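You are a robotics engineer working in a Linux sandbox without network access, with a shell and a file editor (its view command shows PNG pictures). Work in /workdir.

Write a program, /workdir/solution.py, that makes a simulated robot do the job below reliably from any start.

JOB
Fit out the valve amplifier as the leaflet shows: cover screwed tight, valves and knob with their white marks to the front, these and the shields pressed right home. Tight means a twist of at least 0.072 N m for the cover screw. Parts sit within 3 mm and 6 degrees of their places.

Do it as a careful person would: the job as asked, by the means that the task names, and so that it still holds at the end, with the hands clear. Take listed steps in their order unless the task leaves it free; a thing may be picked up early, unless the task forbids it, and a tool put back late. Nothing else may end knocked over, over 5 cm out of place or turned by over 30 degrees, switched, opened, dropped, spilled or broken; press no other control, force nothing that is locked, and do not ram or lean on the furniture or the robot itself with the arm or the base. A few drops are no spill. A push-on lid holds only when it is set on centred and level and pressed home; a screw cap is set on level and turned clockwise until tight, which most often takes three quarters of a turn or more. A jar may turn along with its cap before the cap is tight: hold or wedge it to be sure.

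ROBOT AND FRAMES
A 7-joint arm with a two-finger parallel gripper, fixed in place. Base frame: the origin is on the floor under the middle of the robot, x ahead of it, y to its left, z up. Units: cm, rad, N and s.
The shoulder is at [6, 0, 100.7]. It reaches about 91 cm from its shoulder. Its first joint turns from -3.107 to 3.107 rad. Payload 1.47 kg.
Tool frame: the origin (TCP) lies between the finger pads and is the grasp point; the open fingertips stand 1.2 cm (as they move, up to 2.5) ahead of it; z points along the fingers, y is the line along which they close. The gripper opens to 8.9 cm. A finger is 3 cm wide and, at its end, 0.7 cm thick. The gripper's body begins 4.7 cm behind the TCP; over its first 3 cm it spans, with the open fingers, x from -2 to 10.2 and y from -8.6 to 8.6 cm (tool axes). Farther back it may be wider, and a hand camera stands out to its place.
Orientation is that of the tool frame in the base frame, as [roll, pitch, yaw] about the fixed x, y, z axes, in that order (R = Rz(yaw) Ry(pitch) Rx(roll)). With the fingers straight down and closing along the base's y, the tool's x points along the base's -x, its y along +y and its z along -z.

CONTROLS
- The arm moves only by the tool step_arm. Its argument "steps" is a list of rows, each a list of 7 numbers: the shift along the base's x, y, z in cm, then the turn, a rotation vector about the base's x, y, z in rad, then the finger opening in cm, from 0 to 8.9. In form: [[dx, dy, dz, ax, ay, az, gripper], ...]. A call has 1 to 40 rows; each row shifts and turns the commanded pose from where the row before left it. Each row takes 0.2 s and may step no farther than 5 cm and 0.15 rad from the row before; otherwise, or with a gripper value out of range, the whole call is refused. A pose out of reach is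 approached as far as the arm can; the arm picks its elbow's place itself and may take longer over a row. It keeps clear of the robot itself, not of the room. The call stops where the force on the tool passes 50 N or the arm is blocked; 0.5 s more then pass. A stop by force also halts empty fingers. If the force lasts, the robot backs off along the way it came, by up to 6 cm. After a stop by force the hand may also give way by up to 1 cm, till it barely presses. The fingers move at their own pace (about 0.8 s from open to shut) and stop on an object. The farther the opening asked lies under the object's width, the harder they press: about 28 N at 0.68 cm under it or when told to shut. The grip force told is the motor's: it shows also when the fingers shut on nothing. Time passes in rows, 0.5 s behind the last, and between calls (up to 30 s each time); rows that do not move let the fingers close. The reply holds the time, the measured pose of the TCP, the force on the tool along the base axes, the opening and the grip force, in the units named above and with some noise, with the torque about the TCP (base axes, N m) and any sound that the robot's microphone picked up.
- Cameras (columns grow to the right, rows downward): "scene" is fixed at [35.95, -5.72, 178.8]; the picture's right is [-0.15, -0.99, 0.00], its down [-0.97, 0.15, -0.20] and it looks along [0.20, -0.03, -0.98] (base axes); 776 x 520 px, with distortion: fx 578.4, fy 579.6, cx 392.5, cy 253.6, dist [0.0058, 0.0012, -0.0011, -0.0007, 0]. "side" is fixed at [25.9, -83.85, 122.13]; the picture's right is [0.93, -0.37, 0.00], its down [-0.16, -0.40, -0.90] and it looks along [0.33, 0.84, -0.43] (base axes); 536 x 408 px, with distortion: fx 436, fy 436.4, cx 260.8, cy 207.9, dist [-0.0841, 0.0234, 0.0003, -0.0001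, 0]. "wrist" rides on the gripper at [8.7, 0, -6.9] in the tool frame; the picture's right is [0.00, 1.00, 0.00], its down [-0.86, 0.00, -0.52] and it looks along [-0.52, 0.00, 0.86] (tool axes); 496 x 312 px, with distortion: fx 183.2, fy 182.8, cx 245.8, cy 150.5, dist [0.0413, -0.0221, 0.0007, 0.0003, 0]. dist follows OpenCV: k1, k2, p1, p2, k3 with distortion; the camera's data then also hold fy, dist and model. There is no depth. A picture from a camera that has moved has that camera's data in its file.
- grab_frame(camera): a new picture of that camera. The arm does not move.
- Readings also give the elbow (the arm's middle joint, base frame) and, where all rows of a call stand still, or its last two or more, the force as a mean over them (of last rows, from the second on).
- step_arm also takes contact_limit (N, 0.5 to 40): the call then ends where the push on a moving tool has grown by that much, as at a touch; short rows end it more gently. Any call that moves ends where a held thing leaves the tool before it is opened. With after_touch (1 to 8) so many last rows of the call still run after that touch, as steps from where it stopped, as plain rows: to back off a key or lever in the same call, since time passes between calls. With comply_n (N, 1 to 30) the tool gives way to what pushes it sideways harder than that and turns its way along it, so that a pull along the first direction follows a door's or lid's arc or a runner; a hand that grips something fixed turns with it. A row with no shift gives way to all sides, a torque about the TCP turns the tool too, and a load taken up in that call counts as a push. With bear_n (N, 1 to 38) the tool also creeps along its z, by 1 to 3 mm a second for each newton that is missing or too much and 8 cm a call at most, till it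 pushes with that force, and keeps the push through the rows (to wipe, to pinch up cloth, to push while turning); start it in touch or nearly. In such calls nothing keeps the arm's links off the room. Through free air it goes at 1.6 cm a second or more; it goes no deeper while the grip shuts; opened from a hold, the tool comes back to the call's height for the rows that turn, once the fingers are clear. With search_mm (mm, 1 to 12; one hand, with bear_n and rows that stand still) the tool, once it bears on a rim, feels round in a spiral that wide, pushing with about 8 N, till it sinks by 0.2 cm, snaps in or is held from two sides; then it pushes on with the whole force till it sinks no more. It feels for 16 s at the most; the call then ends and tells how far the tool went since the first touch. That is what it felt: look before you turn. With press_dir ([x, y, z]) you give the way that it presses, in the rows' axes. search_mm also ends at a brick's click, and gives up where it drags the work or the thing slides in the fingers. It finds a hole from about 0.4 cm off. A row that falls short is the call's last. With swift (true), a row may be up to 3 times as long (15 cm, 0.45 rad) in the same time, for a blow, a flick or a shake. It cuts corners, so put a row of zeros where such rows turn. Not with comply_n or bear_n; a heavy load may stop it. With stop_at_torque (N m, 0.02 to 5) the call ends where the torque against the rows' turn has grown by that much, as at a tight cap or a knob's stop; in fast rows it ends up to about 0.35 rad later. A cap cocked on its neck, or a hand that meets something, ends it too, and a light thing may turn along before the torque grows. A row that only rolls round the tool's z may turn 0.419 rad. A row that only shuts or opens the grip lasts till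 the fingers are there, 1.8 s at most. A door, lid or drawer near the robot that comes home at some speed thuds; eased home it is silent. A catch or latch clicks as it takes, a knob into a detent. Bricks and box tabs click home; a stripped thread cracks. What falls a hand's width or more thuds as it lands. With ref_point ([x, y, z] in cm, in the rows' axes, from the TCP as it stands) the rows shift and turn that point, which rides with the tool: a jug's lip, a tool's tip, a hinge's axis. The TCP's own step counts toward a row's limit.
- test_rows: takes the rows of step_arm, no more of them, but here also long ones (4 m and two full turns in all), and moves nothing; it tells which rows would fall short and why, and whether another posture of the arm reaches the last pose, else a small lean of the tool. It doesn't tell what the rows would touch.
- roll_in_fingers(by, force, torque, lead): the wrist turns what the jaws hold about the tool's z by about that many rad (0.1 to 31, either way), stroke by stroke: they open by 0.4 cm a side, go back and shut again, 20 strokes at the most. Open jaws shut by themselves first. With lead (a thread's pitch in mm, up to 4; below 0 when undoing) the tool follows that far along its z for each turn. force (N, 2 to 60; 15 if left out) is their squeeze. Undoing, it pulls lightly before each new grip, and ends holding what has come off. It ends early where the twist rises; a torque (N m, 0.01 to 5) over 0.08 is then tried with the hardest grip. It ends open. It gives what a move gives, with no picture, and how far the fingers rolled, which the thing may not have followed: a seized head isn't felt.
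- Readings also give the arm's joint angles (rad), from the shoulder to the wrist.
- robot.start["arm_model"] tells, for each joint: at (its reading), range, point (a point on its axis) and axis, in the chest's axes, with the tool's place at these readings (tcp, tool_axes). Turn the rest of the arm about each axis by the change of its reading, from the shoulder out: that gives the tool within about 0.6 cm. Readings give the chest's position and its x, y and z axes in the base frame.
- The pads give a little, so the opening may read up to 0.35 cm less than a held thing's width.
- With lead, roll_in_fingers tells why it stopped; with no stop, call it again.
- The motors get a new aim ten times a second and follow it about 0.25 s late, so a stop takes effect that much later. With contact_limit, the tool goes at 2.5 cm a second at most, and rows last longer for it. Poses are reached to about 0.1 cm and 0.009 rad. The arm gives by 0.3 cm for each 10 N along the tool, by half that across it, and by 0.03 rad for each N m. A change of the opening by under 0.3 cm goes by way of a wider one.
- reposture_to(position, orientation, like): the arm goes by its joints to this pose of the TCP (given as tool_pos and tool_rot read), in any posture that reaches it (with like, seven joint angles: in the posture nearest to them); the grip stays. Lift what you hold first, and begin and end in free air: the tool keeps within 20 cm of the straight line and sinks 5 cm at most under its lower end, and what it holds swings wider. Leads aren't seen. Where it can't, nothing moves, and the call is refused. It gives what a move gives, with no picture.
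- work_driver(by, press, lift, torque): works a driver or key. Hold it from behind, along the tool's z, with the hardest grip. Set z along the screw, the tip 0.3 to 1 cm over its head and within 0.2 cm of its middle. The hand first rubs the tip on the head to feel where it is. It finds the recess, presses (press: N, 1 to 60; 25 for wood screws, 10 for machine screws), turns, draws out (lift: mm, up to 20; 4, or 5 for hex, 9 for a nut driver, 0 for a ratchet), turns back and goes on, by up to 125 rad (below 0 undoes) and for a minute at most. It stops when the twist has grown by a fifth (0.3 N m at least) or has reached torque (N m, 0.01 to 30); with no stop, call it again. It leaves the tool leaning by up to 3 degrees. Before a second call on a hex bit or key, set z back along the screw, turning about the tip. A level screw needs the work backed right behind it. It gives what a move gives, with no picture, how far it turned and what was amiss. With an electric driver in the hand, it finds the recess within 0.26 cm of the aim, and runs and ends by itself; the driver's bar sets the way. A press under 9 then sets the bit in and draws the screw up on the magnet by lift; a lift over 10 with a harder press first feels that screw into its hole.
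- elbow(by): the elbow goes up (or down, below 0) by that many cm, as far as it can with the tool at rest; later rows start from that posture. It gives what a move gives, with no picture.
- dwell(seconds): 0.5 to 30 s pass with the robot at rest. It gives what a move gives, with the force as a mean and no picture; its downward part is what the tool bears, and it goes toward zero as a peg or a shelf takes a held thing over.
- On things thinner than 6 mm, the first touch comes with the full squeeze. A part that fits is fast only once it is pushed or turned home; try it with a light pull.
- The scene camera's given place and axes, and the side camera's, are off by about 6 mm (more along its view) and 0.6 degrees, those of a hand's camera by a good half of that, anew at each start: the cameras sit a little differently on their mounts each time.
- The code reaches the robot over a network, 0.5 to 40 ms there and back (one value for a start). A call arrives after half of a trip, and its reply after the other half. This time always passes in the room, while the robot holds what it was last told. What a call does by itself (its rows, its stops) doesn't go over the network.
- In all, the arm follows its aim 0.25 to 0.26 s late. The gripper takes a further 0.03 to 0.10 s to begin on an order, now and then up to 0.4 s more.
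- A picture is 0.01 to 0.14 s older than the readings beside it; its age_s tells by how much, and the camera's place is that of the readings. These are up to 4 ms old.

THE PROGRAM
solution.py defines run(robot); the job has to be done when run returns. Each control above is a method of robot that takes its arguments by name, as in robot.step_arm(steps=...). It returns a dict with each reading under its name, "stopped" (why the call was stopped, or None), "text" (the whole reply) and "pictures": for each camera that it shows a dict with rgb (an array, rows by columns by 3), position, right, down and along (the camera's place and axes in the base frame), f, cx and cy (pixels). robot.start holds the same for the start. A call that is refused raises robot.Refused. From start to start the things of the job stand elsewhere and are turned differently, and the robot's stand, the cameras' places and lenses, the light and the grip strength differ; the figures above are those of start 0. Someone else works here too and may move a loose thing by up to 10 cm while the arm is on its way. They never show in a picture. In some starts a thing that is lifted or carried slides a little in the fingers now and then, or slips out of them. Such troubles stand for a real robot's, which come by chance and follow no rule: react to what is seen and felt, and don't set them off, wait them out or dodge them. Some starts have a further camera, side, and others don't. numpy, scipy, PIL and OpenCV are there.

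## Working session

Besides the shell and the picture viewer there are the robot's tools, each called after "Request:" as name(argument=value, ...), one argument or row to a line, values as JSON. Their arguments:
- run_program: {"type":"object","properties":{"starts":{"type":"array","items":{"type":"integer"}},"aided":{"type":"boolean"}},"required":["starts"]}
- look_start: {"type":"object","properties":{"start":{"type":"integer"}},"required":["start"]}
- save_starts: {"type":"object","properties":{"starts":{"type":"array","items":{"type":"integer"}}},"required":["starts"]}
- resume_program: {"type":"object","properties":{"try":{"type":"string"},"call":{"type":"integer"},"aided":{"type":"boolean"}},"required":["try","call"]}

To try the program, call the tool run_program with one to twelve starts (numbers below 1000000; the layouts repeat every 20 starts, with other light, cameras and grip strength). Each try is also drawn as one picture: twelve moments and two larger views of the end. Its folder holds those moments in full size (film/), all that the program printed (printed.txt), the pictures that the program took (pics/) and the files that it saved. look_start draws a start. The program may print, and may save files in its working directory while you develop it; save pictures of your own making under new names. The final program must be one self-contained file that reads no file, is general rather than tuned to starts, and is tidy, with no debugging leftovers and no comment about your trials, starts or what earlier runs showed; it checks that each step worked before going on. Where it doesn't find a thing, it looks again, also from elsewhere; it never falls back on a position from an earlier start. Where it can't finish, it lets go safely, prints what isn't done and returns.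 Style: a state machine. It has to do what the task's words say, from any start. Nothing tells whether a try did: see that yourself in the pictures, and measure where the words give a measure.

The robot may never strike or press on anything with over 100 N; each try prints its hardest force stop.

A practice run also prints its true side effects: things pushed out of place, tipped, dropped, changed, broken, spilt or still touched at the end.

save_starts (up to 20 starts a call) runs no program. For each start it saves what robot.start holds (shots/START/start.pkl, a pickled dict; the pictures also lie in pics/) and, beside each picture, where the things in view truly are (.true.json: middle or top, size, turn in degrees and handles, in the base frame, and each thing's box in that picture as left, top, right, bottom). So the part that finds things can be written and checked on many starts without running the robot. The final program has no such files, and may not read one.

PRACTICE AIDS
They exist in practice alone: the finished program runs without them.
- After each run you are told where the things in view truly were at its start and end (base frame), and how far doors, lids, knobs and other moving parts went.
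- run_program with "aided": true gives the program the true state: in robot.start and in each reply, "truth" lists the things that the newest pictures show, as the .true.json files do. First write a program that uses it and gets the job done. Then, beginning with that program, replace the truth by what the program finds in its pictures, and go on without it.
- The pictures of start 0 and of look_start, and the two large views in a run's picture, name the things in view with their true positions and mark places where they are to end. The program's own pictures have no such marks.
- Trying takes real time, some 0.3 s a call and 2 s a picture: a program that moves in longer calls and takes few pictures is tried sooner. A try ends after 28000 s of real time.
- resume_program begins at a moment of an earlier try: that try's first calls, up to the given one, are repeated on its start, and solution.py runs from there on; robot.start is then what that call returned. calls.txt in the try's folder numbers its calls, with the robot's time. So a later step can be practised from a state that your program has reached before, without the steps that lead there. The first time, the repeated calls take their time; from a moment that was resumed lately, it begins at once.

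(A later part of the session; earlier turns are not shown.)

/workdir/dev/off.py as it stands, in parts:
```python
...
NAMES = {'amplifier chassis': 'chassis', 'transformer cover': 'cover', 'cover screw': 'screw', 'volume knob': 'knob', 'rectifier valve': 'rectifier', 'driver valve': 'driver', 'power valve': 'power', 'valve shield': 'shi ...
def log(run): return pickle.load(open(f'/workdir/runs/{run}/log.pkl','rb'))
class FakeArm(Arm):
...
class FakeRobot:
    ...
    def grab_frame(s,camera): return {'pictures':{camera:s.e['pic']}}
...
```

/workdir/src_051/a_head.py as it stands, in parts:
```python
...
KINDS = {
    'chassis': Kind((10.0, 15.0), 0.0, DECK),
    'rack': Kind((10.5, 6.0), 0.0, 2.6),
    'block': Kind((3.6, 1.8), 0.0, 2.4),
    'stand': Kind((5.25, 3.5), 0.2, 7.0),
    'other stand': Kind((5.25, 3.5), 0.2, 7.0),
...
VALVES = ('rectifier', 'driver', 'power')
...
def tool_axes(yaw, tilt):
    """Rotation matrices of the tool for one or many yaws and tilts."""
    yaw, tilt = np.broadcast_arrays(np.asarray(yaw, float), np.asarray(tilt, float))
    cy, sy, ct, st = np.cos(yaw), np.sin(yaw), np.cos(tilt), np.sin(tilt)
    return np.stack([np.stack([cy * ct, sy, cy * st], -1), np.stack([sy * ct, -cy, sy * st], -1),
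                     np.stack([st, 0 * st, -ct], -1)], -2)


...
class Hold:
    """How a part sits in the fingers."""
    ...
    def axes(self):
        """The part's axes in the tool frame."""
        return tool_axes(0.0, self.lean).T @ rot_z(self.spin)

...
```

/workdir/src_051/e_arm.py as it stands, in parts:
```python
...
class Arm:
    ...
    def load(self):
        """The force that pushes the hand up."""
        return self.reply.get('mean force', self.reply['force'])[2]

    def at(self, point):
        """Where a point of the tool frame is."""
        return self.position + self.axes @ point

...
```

Request:
run_program(
  starts=[1000,1002,1005],
  aided=true,
)

```text
start 1000: the program ran to its end; ended at 655 s after 339 calls; force stops 0; side effects: none; picture: runs/052_start1000/film.png
truly, at the start (base frame, cm): amplifier chassis middle [53.8, -8.0, 78.5], turned -90.0 degrees; transformer cover middle [52.6, -36.4, 75.6], turned -88.0 degrees; cover screw middle [62.6, -36.9, 75.6], turned 164.0 degrees; cover screw middle [61.6, -40.3, 75.6], turned 164.0 degrees; volume knob middle [52.9, -27.6, 73.9], turned -50.0 degrees; rectifier valve middle [65.8, 16.9, 79.5], turned -141.0 degrees; driver valve middle [53.3, 23.3, 78.6], turned 159.0 degrees; driver valve middle [57.8, 16.3, 78.6], turned -126.0 degrees; power valve middle [61.3, 23.8, 80.4], turned 144.0 degrees; power valve middle [69.3, 24.3, 80.4], turned -161.0 degrees; valve shield middle [44.2, -31.2, 77.1], turned 180.0 degrees; valve shield middle [45.7, -41.5, 77.1], turned 179.0 degrees; electric cross screwdriver middle [72.3, -36.3, 88.9], turned -113.0 degrees; cover screw block middle [62.1, -38.6, 74.2], turned -106.0 degrees; way bar (green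 end pushed in: it drives in; red: o middle [71.9, -36.1, 83.8], slid to 0.5 (shut -0.5, open 0.5); electric cross screwdriver shaft middle [72.4, -36.3, 78.5], turned to -0.0 degrees (shut 0.0, open 360.0)
truly, at the end (base frame, cm): amplifier chassis middle [53.8, -8.0, 78.5], turned -90.0 degrees; transformer cover middle [60.4, -8.0, 81.4], turned -90.0 degrees; cover screw middle [55.9, -29.8, 73.3], turned -142.0 degrees; cover screw middle [60.4, -11.9, 83.9], turned -95.0 degrees; volume knob middle [58.8, -24.4, 73.9], turned -48.0 degrees; rectifier valve middle [65.8, 16.9, 79.5], turned -141.0 degrees; driver valve middle [53.3, 23.3, 78.6], turned 159.0 degrees; driver valve middle [57.8, 16.3, 78.6], turned -126.0 degrees; power valve middle [61.3, 23.8, 80.4], turned 144.0 degrees; power valve middle [69.3, 24.3, 80.4], turned -161.0 degrees; valve shield middle [44.2, -31.2, 77.1], turned 180.0 degrees; valve shield middle [45.7, -41.5, 77.1], turned 179.0 degrees
truly, parts that move: way bar (green end pushed in: it drives in; red: o slides from -5 (shut) to 5 (open) mm: 5 at the start, 5 to 5 on the way, 5 at the end; electric cross screwdriver shaft turns from 0 (shut) to 360 (open) degrees: -0 at the start, -0 to -0 on the way, -0 at the end
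inspect: the lost screw is not found
grasp: the lying screw is not in the fingers
inspect: the lost screw is not found
grasp: the lying screw is not in the fingers
grasp: the lying screw is not in the fingers
Not done: fit the left screw, tighten the right screw, tighten the left screw, put back the screwdriver, fit the knob, f

start 1002: the program ran to its end; ended at 715 s after 456 calls; force stops 0; side effects: none; picture: runs/052_start1002/film.png
truly, at the start (base frame, cm): amplifier chassis middle [63.8, 7.0, 78.5], turned -90.0 degrees; transformer cover middle [65.7, -20.1, 75.6], turned -88.0 degrees; cover screw middle [74.9, -19.0, 75.6], turned -180.0 degrees; cover screw middle [74.9, -22.6, 75.6], turned -180.0 degrees; volume knob middle [82.0, -7.8, 73.9], turned -10.0 degrees; rectifier valve middle [67.1, 27.9, 79.5], turned -137.0 degrees; driver valve middle [54.2, 33.4, 78.6], turned 163.0 degrees; driver valve middle [59.1, 26.9, 78.6], turned -122.0 degrees; power valve middle [62.1, 34.5, 80.4], turned 148.0 degrees; power valve middle [70.0, 35.6, 80.4], turned -157.0 degrees; valve shield middle [56.0, -14.8, 77.1], turned 48.0 degrees; valve shield middle [54.3, -25.4, 77.1], turned -154.0 degrees
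truly, at the end (base frame, cm): amplifier chassis middle [63.8, 7.0, 78.5], turned -90.0 degrees; transformer cover middle [70.4, 7.0, 81.4], turned 90.0 degrees; cover screw middle [70.4, 10.9, 83.4], turned 163.0 degrees; cover screw middle [70.4, 3.1, 83.4], turned 125.0 degrees; volume knob middle [57.2, 7.0, 79.9], turned -90.0 degrees; rectifier valve middle [63.6, 7.0, 82.9], turned 180.0 degrees; driver valve middle [57.8, 0.2, 81.9], turned 180.0 degrees; driver valve middle [57.8, 13.8, 81.9], turned 180.0 degrees; power valve middle [63.3, -4.8, 83.8], turned 180.0 degrees; power valve middle [63.5, 18.8, 83.8], turned 180.0 degrees; valve shield middle [57.8, 13.8, 82.9], turned 83.0 degrees; valve shield middle [57.8, 0.2, 82.9], turned -124.0 degrees
truly, parts that move: way bar (green end pushed in: it drives in; red: o slides from -5 (shut) to 5 (open) mm: 5 at the start, 5 to 5 on the way, 5 at the end; electric cross screwdriver shaft turns from 0 (shut) to 360 (open) degrees: -0 at the start, -4820.7 to -0 on the way, -0 at the end
The amplifier is fitted out.

start 1005: the program ran to its end; ended at 762 s after 514 calls; force stops 0; side effects: none; picture: runs/052_start1005/film.png
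truly, at the start (base frame, cm): amplifier chassis middle [53.8, -3.0, 78.5], turned -90.0 degrees; transformer cover middle [53.1, -28.1, 75.6], turned -96.0 degrees; cover screw middle [64.7, -29.9, 75.6], turned 171.0 degrees; cover screw middle [64.1, -33.4, 75.6], turned 171.0 degrees; volume knob middle [73.3, -17.8, 73.9], turned 21.0 degrees; rectifier valve middle [63.1, 19.8, 79.5], turned -144.0 degrees; driver valve middle [51.0, 26.8, 78.6], turned 156.0 degrees; driver valve middle [55.1, 19.7, 78.6], turned -129.0 degrees; power valve middle [59.0, 26.9, 80.4], turned 141.0 degrees; power valve middle [67.0, 27.1, 80.4], turned -164.0 degrees; valve shield middle [44.0, -24.0, 77.1], turned 176.0 degrees; valve shield middle [45.4, -31.5, 77.1], turned -159.0 degrees; electric cross screwdriver middle [62.7, 43.5, 88.9], turned -90.0 degrees; woofer screw middle [52.3, 38.1, 75.6], turned 180.0 degrees; cross screwdriver middle [45.0, 41.0, 74.5], turned -90.0 degrees; way bar (green end pushed in: it drives in; red: o middle [62.2, 43.5, 83.8], slid to 0.5 (shut -0.5, open 0.5)
truly, at the end (base frame, cm): amplifier chassis middle [53.8, -3.0, 78.5], turned -90.0 degrees; transformer cover middle [60.4, -3.0, 81.4], turned -90.0 degrees; cover screw middle [60.4, -6.9, 83.4], turned 123.0 degrees; cover screw middle [60.4, 0.9, 83.4], turned 131.0 degrees; volume knob middle [47.2, -3.0, 79.9], turned -90.0 degrees; rectifier valve middle [53.6, -3.0, 82.8], turned 180.0 degrees; driver valve middle [47.8, -9.8, 81.9], turned 180.0 degrees; driver valve middle [47.8, 3.8, 81.8], turned 180.0 degrees; power valve middle [53.3, -14.8, 83.7], turned 180.0 degrees; power valve middle [53.4, 8.7, 83.8], turned 180.0 degrees; valve shield middle [47.8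, 3.8, 82.9], turned -154.0 degrees; valve shield middle [47.8, -9.8, 82.9], turned -134.0 degrees; cross screwdriver middle [45.0, 41.0, 74.5], turned -90.0 degrees; woofer screw middle [52.3, 38.1, 75.6], turned 180.0 degrees; woofer screw middle [52.3, 41.7, 75.6], turned 180.0 degrees; valve rack middle [59.0, 23.3, 74.3], turned -89.0 degrees
truly, parts that move: way bar (green end pushed in: it drives in; red: o slides from -5 (shut) to 5 (open) mm: 5 at the start, 5 to 5 on the way, 5 at the end; electric cross screwdriver shaft turns from 0 (shut) to 360 (open) degrees: -0 at the start, -4467 to -0 on the way, -0 at the end
grasp: the cover is not in the fingers
The amplifier is fitted out.
```

```bash
cd /workdir; grep -n grab runs/051_start1000/calls.txt | tail -14 | tr '\n' ';'; ls runs/051_start1000/pics/*.png | tail -12; python3 - <<'E'
import cv2, numpy as np, glob
fs=sorted(glob.glob('runs/051_start1000/pics/*_wrist.png'))[-9:]
ims=[cv2.putText(cv2.imread(f),f[-13:-4],(5,15),0,0.5,(0,255,255),1) for f in fs]
cv2.imwrite('v/a.png',np.vstack([np.hstack(ims[i:i+3]) for i in (0,3,6)]))
E
sed -n 470,512p runs/051_start1000/calls.txt | tr '\n' ';'
```

```text
342:342 538.6 s grab_frame;345:345 546.8 s grab_frame;366:366 577.9 s grab_frame;368:368 580.3 s grab_frame;373:373 587.1 s grab_frame;377:377 599.6 s grab_frame;414:414 649.1 s grab_frame;417:417 660.6 s grab_frame;422:422 667.4 s grab_frame;425:425 674.0 s grab_frame;427:427 675.6 s grab_frame;453:453 703.4 s grab_frame;478:478 730.0 s grab_frame;482:482 734.9 s grab_frame;runs/051_start1000/pics/409_wrist.png
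runs/051_start1000/pics/411_wrist.png
runs/051_start1000/pics/416_wrist.png
runs/051_start1000/pics/420_wrist.png
runs/051_start1000/pics/459_wrist.png
runs/051_start1000/pics/462_wrist.png
runs/051_start1000/pics/467_wrist.png
runs/051_start1000/pics/470_wrist.png
runs/051_start1000/pics/472_wrist.png
runs/051_start1000/pics/499_wrist.png
runs/051_start1000/pics/525_wrist.png
runs/051_start1000/pics/529_wrist.png
470 723.3 s step_arm;471 724.4 s step_arm;472 725.5 s step_arm;473 726.7 s step_arm;474 727.6 s step_arm;475 728.3 s step_arm;476 729.1 s step_arm;477 730.0 s step_arm;478 730.0 s grab_frame;479 730.8 s step_arm;480 733.8 s step_arm;481 734.9 s step_arm;482 734.9 s grab_frame;483 736.3 s step_arm;484 737.2 s step_arm;485 739.7 s step_arm;486 740.5 s step_arm;487 741.6 s step_arm;488 742.3 s step_arm;489 743.0 s step_arm;490 743.8 s step_arm;491 744.5 s step_arm;492 745.2 s step_arm;493 745.9 s step_arm;494 746.7 s step_arm;495 747.4 s step_arm;496 748.1 s step_arm;497 748.9 s step_arm;498 749.6 s step_arm;499 750.3 s step_arm;500 751.0 s step_arm;501 751.8 s step_arm;502 752.5 s step_arm;503 753.2 s step_arm;504 753.9 s step_arm;505 754.7 s step_arm;506 755.4 s step_arm;507 756.1 s step_arm;508 756.8 s step_arm;509 760.0 s step_arm;
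```

View /workdir/v/a.png

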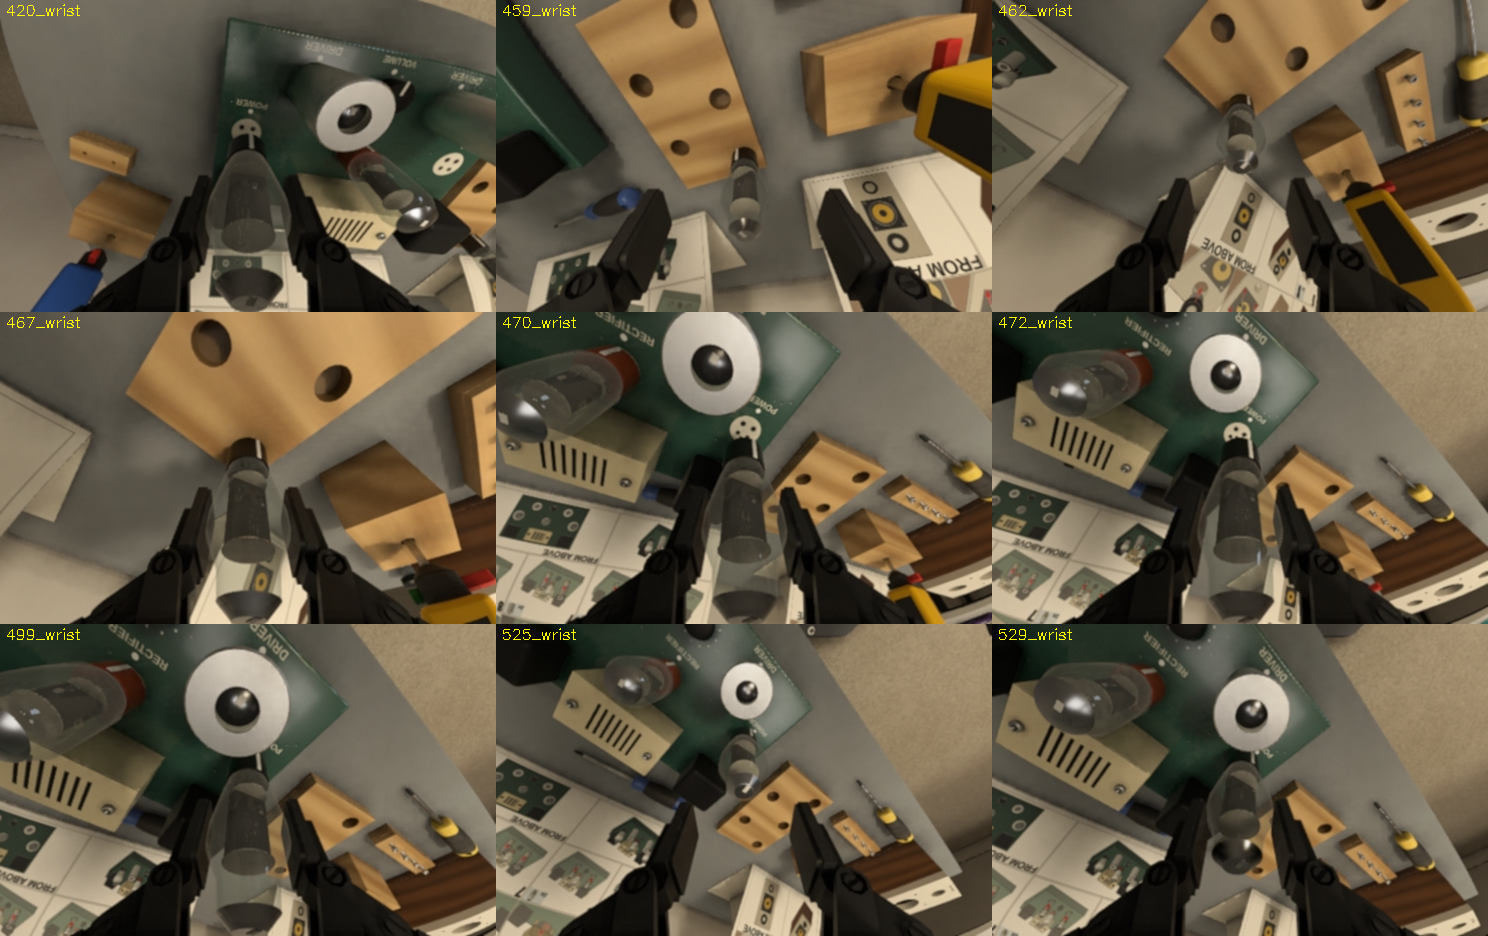

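```bash
cd /workdir; cat > solution.py <<'E'
def run(robot):
    s=robot.start
    print({k:s.get(k) for k in ('t','tool_pos','tool_rot','force','mean force','moment','finger_gap','stopped')})
    d=robot.dwell(seconds=0.5); print({k:d.get(k) for k in ('t','tool_pos','tool_rot','force','mean force','moment','finger_gap')})
    for cam in ('wrist','scene'):
        d=robot.grab_frame(camera=cam)
        print([ (x['centre'],x['yaw'],x['tilt']) for x in d['truth'] if x['name']=='power valve'])
E
```

```text
(no output)
```

Request:
resume_program(
  try="051_start1000",
  call=430,
  aided=true,
)

```text
start 1000: the program ran to its end; ended at 680 s after 3 calls; force stops 0; side effects: triode power is still touched; picture: runs/053_start1000/film.png
truly, at the start (base frame, cm): amplifier chassis middle [53.8, -8.0, 78.5], turned -90.0 degrees; transformer cover middle [52.6, -36.4, 75.6], turned -88.0 degrees; cover screw middle [62.6, -36.9, 75.6], turned 164.0 degrees; cover screw middle [61.6, -40.3, 75.6], turned 164.0 degrees; volume knob middle [52.9, -27.6, 73.9], turned -50.0 degrees; rectifier valve middle [65.8, 16.9, 79.5], turned -141.0 degrees; driver valve middle [53.3, 23.3, 78.6], turned 159.0 degrees; driver valve middle [57.8, 16.3, 78.6], turned -126.0 degrees; power valve middle [61.3, 23.8, 80.4], turned 144.0 degrees; power valve middle [69.3, 24.3, 80.4], turned -161.0 degrees; valve shield middle [44.2, -31.2, 77.1], turned 180.0 degrees; valve shield middle [45.7, -41.5, 77.1], turned 179.0 degrees; electric cross screwdriver middle [72.3, -36.3, 88.9], turned -113.0 degrees; cover screw block middle [62.1, -38.6, 74.2], turned -106.0 degrees; way bar (green end pushed in: it drives in; red: o middle [71.9, -36.1, 83.8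], slid to 0.5 (shut -0.5, open 0.5); electric cross screwdriver shaft middle [72.4, -36.3, 78.5], turned to -0.0 degrees (shut 0.0, open 360.0)
truly, at the end (base frame, cm): amplifier chassis middle [53.8, -8.0, 78.5], turned -90.0 degrees; transformer cover middle [60.3, -8.0, 81.4], turned -90.0 degrees; cover screw middle [60.4, -4.1, 83.4], turned 123.0 degrees; cover screw middle [60.4, -11.9, 83.4], turned -151.0 degrees; volume knob middle [47.2, -8.0, 79.9], turned -92.0 degrees; rectifier valve middle [53.6, -8.0, 82.9], turned 180.0 degrees; driver valve middle [47.7, -14.8, 81.9], turned 180.0 degrees; driver valve middle [47.7, -1.3, 81.9], turned 180.0 degrees; power valve middle [53.4, -19.8, 83.8], turned 180.0 degrees; power valve middle [52.7, 3.2, 88.0], turned -172.0 degrees; valve shield middle [47.8, -14.8, 82.9], turned -155.0 degrees; valve shield middle [47.8, -1.2, 82.9], turned -132.0 degrees; valve rack middle [61.5, 20.2, 74.3], turned -86.0 degrees; cross screwdriver middle [74.1, -4.0, 74.5], turned -79.0 degrees; woofer screw middle [52.3, 33.1, 75.6], turned 180.0 degrees; electric cross screwdriver middle [62.7, 38.5, 88.9], turned -90.0 degrees
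truly, parts that move: way bar (green end pushed in: it drives in; red: o slides from -5 (shut) to 5 (open) mm: 5 at the start, 5 to 5 on the way, 5 at the end; electric cross screwdriver shaft turns from 0 (shut) to 360 (open) degrees: -0 at the start, -4555.9 to -0 on the way, -4555.9 at the end
{'t': 678.6, 'tool_pos': [52.78, 3.3, 90.9], 'tool_rot': [3.14, 0.044, -2.48], 'force': [0.2, 0.7, -0.1], 'mean force': None, 'moment': [0.01, 0.01, -0.01], 'finger_gap': 4.57, 'stopped': None}
{'t': 679.6, 'tool_pos': [52.79, 3.3, 90.91], 'tool_rot': [3.14, 0.044, -2.48], 'force': [0.9, 0.4, -0.3], 'mean force': [0.08, 0.09, -0.8], 'moment': [0.0, 0.0, 0.01], 'finger_gap': 4.57}
[([53.4, -19.8, 83.8], 180.0, 0), ([52.7, 3.2, 88.0], -172.0, 5)]
[([53.4, -19.8, 83.8], 180.0, 0), ([52.7, 3.2, 88.0], -172.0, 5)]
```

Request:
resume_program(
  try="051_start1000",
  call=451,
  aided=true,
)

```text
start 1000: the program ran to its end; ended at 703 s after 3 calls; force stops 0; side effects: triode power is still touched; picture: runs/054_start1000/film.png
truly, at the start (base frame, cm): amplifier chassis middle [53.8, -8.0, 78.5], turned -90.0 degrees; transformer cover middle [52.6, -36.4, 75.6], turned -88.0 degrees; cover screw middle [62.6, -36.9, 75.6], turned 164.0 degrees; cover screw middle [61.6, -40.3, 75.6], turned 164.0 degrees; volume knob middle [52.9, -27.6, 73.9], turned -50.0 degrees; rectifier valve middle [65.8, 16.9, 79.5], turned -141.0 degrees; driver valve middle [53.3, 23.3, 78.6], turned 159.0 degrees; driver valve middle [57.8, 16.3, 78.6], turned -126.0 degrees; power valve middle [61.3, 23.8, 80.4], turned 144.0 degrees; power valve middle [69.3, 24.3, 80.4], turned -161.0 degrees; valve shield middle [44.2, -31.2, 77.1], turned 180.0 degrees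; valve shield middle [45.7, -41.5, 77.1], turned 179.0 degrees; electric cross screwdriver middle [72.3, -36.3, 88.9], turned -113.0 degrees; cover screw block middle [62.1, -38.6, 74.2], turned -106.0 degrees; way bar (green end pushed in: it drives in; red: o middle [71.9, -36.1, 83.8], slid to 0.5 (shut -0.5, open 0.5); electric cross screwdriver shaft middle [72.4, -36.3, 78.5], turned to -0.0 degrees (shut 0.0, open 360.0)
truly, at the end (base frame, cm): amplifier chassis middle [53.8, -8.0, 78.5], turned -90.0 degrees; transformer cover middle [60.3, -8.0, 81.4], turned -90.0 degrees; cover screw middle [60.4, -4.1, 83.4], turned 123.0 degrees; cover screw middle [60.4, -11.9, 83.4], turned -151.0 degrees; volume knob middle [47.2, -8.0, 79.9], turned -92.0 degrees; rectifier valve middle [53.6, -8.0, 82.9], turned 180.0 degrees; driver valve middle [47.7, -1.3, 81.9], turned 180.0 degrees; power valve middle [53.4, -19.8, 83.8], turned 180.0 degrees; power valve middle [52.7, 3.2, 85.5], turned -172.0 degrees; valve shield middle [47.8, -14.8, 82.9], turned -155.0 degrees; valve shield middle [47.8, -1.2, 82.9], turned -132.0 degrees; valve rack middle [61.5, 20.2, 74.3], turned -86.0 degrees; cross screwdriver middle [74.1, -4.0, 74.5], turned -79.0 degrees; woofer screw middle [52.3, 33.1, 75.6], turned 180.0 degrees; woofer screw middle [52.3, 36.7, 75.6], turned 180.0 degrees; electric cross screwdriver middle [62.7, 38.5, 88.9], turned -90.0 degrees
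truly, parts that move: way bar (green end pushed in: it drives in; red: o slides from -5 (shut) to 5 (open) mm: 5 at the start, 5 to 5 on the way, 5 at the end; electric cross screwdriver shaft turns from 0 (shut) to 360 (open) degrees: -0 at the start, -0 to -0 on the way, -0 at the end
{'t': 702.2, 'tool_pos': [52.8, 3.31, 88.33], 'tool_rot': [3.14, 0.052, -2.471], 'force': [0.2, 0.7, -0.1], 'mean force': [0.09, 0.08, -0.82], 'moment': [0.02, 0.0, 0.0], 'finger_gap': 4.55, 'stopped': None}
{'t': 703.2, 'tool_pos': [52.81, 3.31, 88.34], 'tool_rot': [3.14, 0.052, -2.471], 'force': [0.2, 0.3, -1.0], 'mean force': [0.0, 0.02, -0.62], 'moment': [0.03, 0.01, -0.01], 'finger_gap': 4.55}
[([53.4, -19.8, 83.8], 180.0, 0), ([52.7, 3.3, 85.5], -172.0, 4)]
[([53.4, -19.8, 83.8], 180.0, 0), ([52.7, 3.2, 85.5], -172.0, 4)]
```

Request:
resume_program(
  try="051_start1000",
  call=456,
  aided=true,
)

```text
start 1000: the program ran to its end; ended at 708 s after 3 calls; force stops 0; side effects: none; picture: runs/055_start1000/film.png
truly, at the start (base frame, cm): amplifier chassis middle [53.8, -8.0, 78.5], turned -90.0 degrees; transformer cover middle [52.6, -36.4, 75.6], turned -88.0 degrees; cover screw middle [62.6, -36.9, 75.6], turned 164.0 degrees; cover screw middle [61.6, -40.3, 75.6], turned 164.0 degrees; volume knob middle [52.9, -27.6, 73.9], turned -50.0 degrees; rectifier valve middle [65.8, 16.9, 79.5], turned -141.0 degrees; driver valve middle [53.3, 23.3, 78.6], turned 159.0 degrees; driver valve middle [57.8, 16.3, 78.6], turned -126.0 degrees; power valve middle [61.3, 23.8, 80.4], turned 144.0 degrees; power valve middle [69.3, 24.3, 80.4], turned -161.0 degrees; valve shield middle [44.2, -31.2, 77.1], turned 180.0 degrees; valve shield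 middle [45.7, -41.5, 77.1], turned 179.0 degrees; electric cross screwdriver middle [72.3, -36.3, 88.9], turned -113.0 degrees; cover screw block middle [62.1, -38.6, 74.2], turned -106.0 degrees; way bar (green end pushed in: it drives in; red: o middle [71.9, -36.1, 83.8], slid to 0.5 (shut -0.5, open 0.5); electric cross screwdriver shaft middle [72.4, -36.3, 78.5], turned to -0.0 degrees (shut 0.0, open 360.0)
truly, at the end (base frame, cm): amplifier chassis middle [53.8, -8.0, 78.5], turned -90.0 degrees; transformer cover middle [60.3, -8.0, 81.4], turned -90.0 degrees; cover screw middle [60.4, -4.1, 83.4], turned 123.0 degrees; cover screw middle [60.4, -11.9, 83.4], turned -151.0 degrees; volume knob middle [47.2, -8.0, 79.9], turned -92.0 degrees; rectifier valve middle [53.6, -8.0, 82.9], turned 180.0 degrees; driver valve middle [47.7, -1.3, 81.9], turned 180.0 degrees; power valve middle [53.4, -19.8, 83.8], turned 180.0 degrees; power valve middle [52.4, 3.0, 85.1], turned -170.0 degrees; valve shield middle [47.8, -14.8, 82.9], turned -155.0 degrees; valve shield middle [47.8, -1.2, 82.9], turned -132.0 degrees; valve rack middle [61.5, 20.2, 74.3], turned -86.0 degrees; cross screwdriver middle [74.1, -4.0, 74.5], turned -79.0 degrees; woofer screw middle [52.3, 33.1, 75.6], turned 180.0 degrees; electric cross screwdriver middle [62.7, 38.5, 88.9], turned -90.0 degrees; way bar (green end pushed in: it drives in; red: o middle [62.2, 38.5, 83.8], slid to 0.5 (shut -0.5, open 0.5)
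truly, parts that move: way bar (green end pushed in: it drives in; red: o slides from -5 (shut) to 5 (open) mm: 5 at the start, 5 to 5 on the way, 5 at the end; electric cross screwdriver shaft turns from 0 (shut) to 360 (open) degrees: -0 at the start, -0 to -0 on the way, -0 at the end
{'t': 707.3, 'tool_pos': [52.92, 3.25, 95.11], 'tool_rot': [-3.142, 0.045, -2.471], 'force': [0.2, 0.7, 0.6], 'mean force': [0.02, 0.04, -0.1], 'moment': [0.02, 0.0, 0.0], 'finger_gap': 0.0, 'stopped': None}
{'t': 708.3, 'tool_pos': [52.92, 3.25, 95.11], 'tool_rot': [-3.142, 0.045, -2.471], 'force': [0.2, 0.3, -0.3], 'mean force': [0.0, 0.02, 0.07], 'moment': [0.03, 0.01, -0.01], 'finger_gap': 0.0}
[([53.4, -19.8, 83.8], 180.0, 0), ([52.4, 3.0, 85.1], -170.0, 0)]
[([53.4, -19.8, 83.8], 180.0, 0), ([52.4, 3.0, 85.1], -170.0, 0)]
```

```bash
cd /workdir; cat dev/off.py; cat runs/051_start1000/pics/470_wrist.json | head -50 | tr -d '\n '; echo; ls runs/051_start1000/pics/*.png | head -8; ls runs/*/log.pkl | wc -l; du -sh runs; ls dev
```

```text
# offline helpers: all sources in this namespace, logs as pictures
import pickle, sys, glob, os
os.environ['OMP_NUM_THREADS']='1'
_src=''.join(open(p).read() for p in sorted(glob.glob('/workdir/src/[a-z]_*.py'))); open('/tmp/sol_cat.py','w').write(_src)
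exec(compile(_src,'/tmp/sol_cat.py','exec'))
np.set_printoptions(precision=2, suppress=True, linewidth=200)
NAMES = {'amplifier chassis': 'chassis', 'transformer cover': 'cover', 'cover screw': 'screw', 'volume knob': 'knob', 'rectifier valve': 'rectifier', 'driver valve': 'driver', 'power valve': 'power', 'valve shield': 'shield', 'valve rack': 'rack', 'cover screw block': 'block', 'blue screwdriver block': 'stand', 'electric cross screwdriver': 'tool'}
def log(run): return pickle.load(open(f'/workdir/runs/{run}/log.pkl','rb'))
class FakeArm(Arm):
    def __init__(s,e): s.note(e['reply']); s.opening=s.gap
class FakeRobot:
    def __init__(s,e): s.e=e
    def grab_frame(s,camera): return {'pictures':{camera:s.e['pic']}}
def restore(e,first=None):
    w=World(); w.chassis=e['chassis'] and Thing(**e['chassis']); w.loose=[Thing(**t) for t in e['loose'] if t['kind'] in KINDS]; w.visited=e.get('visited',[]); w.emptied=set(e['emptied']); w.fitted=[p for p in PLACES if p.name in e['fitted']]
    arm=FakeArm(e); eyes=Eyes(FakeRobot(e),arm,w); eyes.mount=e['mount']; 
    if e['cam']=='scene' and isinstance(e['corr'],tuple): eyes.first=Picture(first or e['pic'],e['pic']['position']); eyes.first.place,eyes.first.axes=e['corr']
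    return w,arm,eyes,(eyes.hand() if e['cam']=='wrist' else eyes.fixed())
def trues(e,kind):
    out=[]
    for x in e['truth']:
        if NAMES.get(x['name'])==kind:
            h={'chassis':11.0,'tool':30.6}.get(kind,KINDS[kind].height)
            out.append(Thing(kind,np.array([*x['centre'][:2],x['centre'][2]-h/2]),wrap(math.radians(x['yaw']+{'chassis':90,'knob':-90}.get(kind,0))),x['tilt']))
    return out
def true_near(e,kind,at): return min(trues(e,kind),key=lambda t:math.dist(t.foot,at),default=None)
def crop(P,point,h,size=240,img=None):
    im=cv2.getRectSubPix(P.rgb if img is None else img,(2*h,2*h),tuple(map(float,P.project(point))))
    return cv2.resize(im,(size,size),interpolation=cv2.INTER_CUBIC)
def save(name,img): cv2.imwrite(f'/workdir/v/{name}.png',np.ascontiguousarray(img[...,::-1]))
def world_of(e):
    w=World(); w.chassis=Thing(**e['chassis']); w.loose=[Thing(**t) for t in e['loose']]; w.visited=list(e['visited']); w.emptied=set(e['emptied']); w.fitted=[p for p in PLACES if p.name in e['fitted']]
    return w
{"position":[45.25,-1.18,96.05],"right":[-0.4967,0.868,-0.0047],"down":[0.677,0.391,0.6235],"along":[0.543,0.3065,-0.7818],"f":183.2,"cx":245.8,"cy":150.5,"fy":182.8,"dist":[0.0413,-0.0221,0.0007,0.0003,0],"model":"radial","age_s":0.039}
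runs/051_start1000/pics/000_scene.png
runs/051_start1000/pics/000_side.png
runs/051_start1000/pics/000_wrist.png
runs/051_start1000/pics/004_scene.png
runs/051_start1000/pics/007_wrist.png
runs/051_start1000/pics/009_wrist.png
runs/051_start1000/pics/012_wrist.png
runs/051_start1000/pics/015_wrist.png
154
8.5G	runs
ba.py
ba2.py
base.py
cam.py
cases.pkl
cone.pkl
dr.py
e1.py
e10.py
e11.py
e12.py
e13.py
e14.py
e15.py
e2.py
e3.py
e4.py
e5.py
e6.py
e7.py
e8.py
e9.py
ed.py
fallen.pkl
final_051.py
held.pkl
k0.py
lay.py
m0.pkl
marks.pkl
mk.sh
mont.py
moved.py
mx.sh
off.py
pk.py
pk2.py
rs.py
sh.pkl
sim.py
t1.py
t10.py
t11.py
t12.py
t13.py
t14.py
t15.py
t16.py
t17.py
t18.py
t19.py
t2.py
t20.py
t21.py
t22.py
t23.py
t24.py
t25.py
t3.py
t4.py
t5.py
t6.py
t7.py
t8.py
t9.py
t_cal.py
t_carry.py
t_ch.py
t_coarse.py
t_cone.py
t_dist.py
t_drift.py
t_drv.py
t_far.py
t_far2.py
t_far3.py
t_fit.py
t_hand.py
t_hand2.py
t_held.py
t_knob.py
t_lean.py
t_line.py
t_low.py
t_mark.py
t_mark2.py
t_mark3.py
t_mark4.py
t_plan.py
t_sh.py
t_shape.py
t_shape2.py
t_stripe.py
t_tall.py
t_tool.py
t_tool2.py
t_tool3.py
t_top.py
t_vh.py
t_vh2.py
t_vh3.py
t_vh4.py
t_vh5.py
t_yaws.py
tail.py
tr.sh
tw.py
v_fallen.py
v_fit.py
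v_knob.py
v_knob2.py
v_pics.py
v_rect.py
v_rect2.py
v_t2.py
v_tool.py
v_toolfit.py
v_toolmask.py
v_valve.py
vh.pkl
worlds.pkl
x1.py
x10.py
x11.py
x12.py
x13.py
x14.py
x16.py
x2.py
x3.py
x4.py
x5.py
x6.py
x7.py
x8.py
x9.py
xk.sh
xlib.py
y1.py
```

```bash
cd /workdir; cat > dev/t30.py <<'E'
# collect valve/shield in-hand pictures with truth
exec(open('/workdir/dev/off.py').read())
out=[]
for f in sorted(glob.glob('runs/*/log.pkl')):
    run=f.split('/')[1]
    if int(run[:3])<28: continue
    try: L=log(run)['log']
    except Exception as ex: continue
    grasp=None
    for e in L:
        if e['cam']!='wrist' or not e.get('hold'): continue
        if e['state']=='grasp': grasp=e
        if e['state'] in('carry','press_in') and e['holding'] and e['hold']['kind'] in (*VALVES,'shield') and e['truth'] and e.get('bias'):
            k={x:e[x] for x in e if x not in('corr',)}; k['run']=run; k['grasp']={x:grasp[x] for x in ('pic','reply','mount','truth','hold','cam')}; out.append(k)
pickle.dump(out,open('/tmp/inhand.pkl','wb')); print(len(out))
E
time python3 dev/t30.py
cat > dev/t31.py <<'E'
exec(open('/workdir/dev/off.py').read())
D=pickle.load(open('/tmp/inhand.pkl','rb'))
rows=[]
for e in D:
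    arm=FakeArm(e); h0=Hold(**{k:v for k,v in e['bias'][1].items()}); kind=h0.kind; H=KINDS[kind].height
    c=arm.at(h0.foot+h0.axes()[:,2]*H/2)
    x=min((x for x in e['truth'] if NAMES.get(x['name'])==kind),key=lambda x:math.dist(x['centre'],c),default=None)
    if x is None: continue
    d=(np.array(x['centre'])-c)@(arm.axes@tool_axes(0.0,h0.lean).T)
    rows.append((e['run'],e['n'],e['state'],kind,*d,x['tilt']))
for k in (*VALVES,'shield'):
    r=np.array([r[4:] for r in rows if r[3]==k and r[2]=='carry']); print(k,len(r),'dz pct',np.percentile(r[:,2],[0,1,5,10,25,50,100]),'dx',np.percentile(r[:,0],[0,1,5,50,95,99,100]),'tilt',np.percentile(r[:,3],[50,90,95,99,100]))
for r in rows:
    if r[6]<-1.2: print(r[:4],np.array(r[4:]))
E
python3 dev/t31.py
```

```text
Traceback (most recent call last):
  File "/workdir/dev/t30.py", line 14, in <module>
    k={x:e[x] for x in e if x not in('corr',)}; k['run']=run; k['grasp']={x:grasp[x] for x in ('pic','reply','mount','truth','hold','cam')}; out.append(k)
                                                                            ~~~~~^^^
TypeError: 'NoneType' object is not subscriptable

real	0m1.156s
user	0m0.504s
sys	0m0.292s
Traceback (most recent call last):
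  File "/workdir/dev/t31.py", line 2, in <module>
    D=pickle.load(open('/tmp/inhand.pkl','rb'))
                  ~~~~^^^^^^^^^^^^^^^^^^^^^^^^
FileNotFoundError: [Errno 2] No such file or directory: '/tmp/inhand.pkl'
```

```bash
cd /workdir; sed -i "s/and e\['truth'\] and e.get('bias'):/and e['truth'] and e.get('bias') and grasp:/" dev/t30.py; time python3 dev/t30.py; python3 dev/t31.py
```

```text
455
rectifier 70 dz pct [-1.08 -1.08 -0.79 -0.42 -0.09 -0.03  0.21] dx [-0.17 -0.12 -0.06  0.03  0.12  0.14  0.19] tilt [0.   1.   1.   1.31 2.  ]
driver 145 dz pct [-0.23 -0.21 -0.13 -0.1  -0.05 -0.02  0.24] dx [-0.11 -0.08 -0.06  0.05  0.16  0.19  0.25] tilt [0. 1. 1. 2. 4.]
power 115 dz pct [-1.78 -1.75 -1.42 -0.93 -0.33 -0.07  0.3 ] dx [-0.42 -0.29 -0.18 -0.05  0.05  0.15  0.21] tilt [0. 2. 4. 7. 8.]
shield 113 dz pct [-0.19 -0.15 -0.1  -0.07 -0.05 -0.    0.28] dx [-0.18 -0.12 -0.09  0.04  0.14  0.16  0.17] tilt [0. 1. 1. 1. 1.]
('036_start5', 424, 'carry', 'power') [-0.05 -0.04 -1.4   1.  ]
('036_start5', 426, 'carry', 'power') [-0.11 -0.06 -1.41  3.  ]
('036_start5', 428, 'carry', 'power') [-0.08  0.02 -1.46  1.  ]
('038_start7', 416, 'carry', 'power') [-0.    0.14 -1.75  2.  ]
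('038_start7', 418, 'carry', 'power') [ 0.01  0.12 -1.73  3.  ]
('038_start7', 420, 'carry', 'power') [-0.01  0.08 -1.78  2.  ]
('038_start7', 552, 'carry', 'power') [ 0.17 -0.   -1.69  2.  ]
('038_start7', 688, 'carry', 'power') [ 0.21  0.04 -1.73  1.  ]
real	0m11.093s
user	0m1.803s
sys	0m2.615s
```

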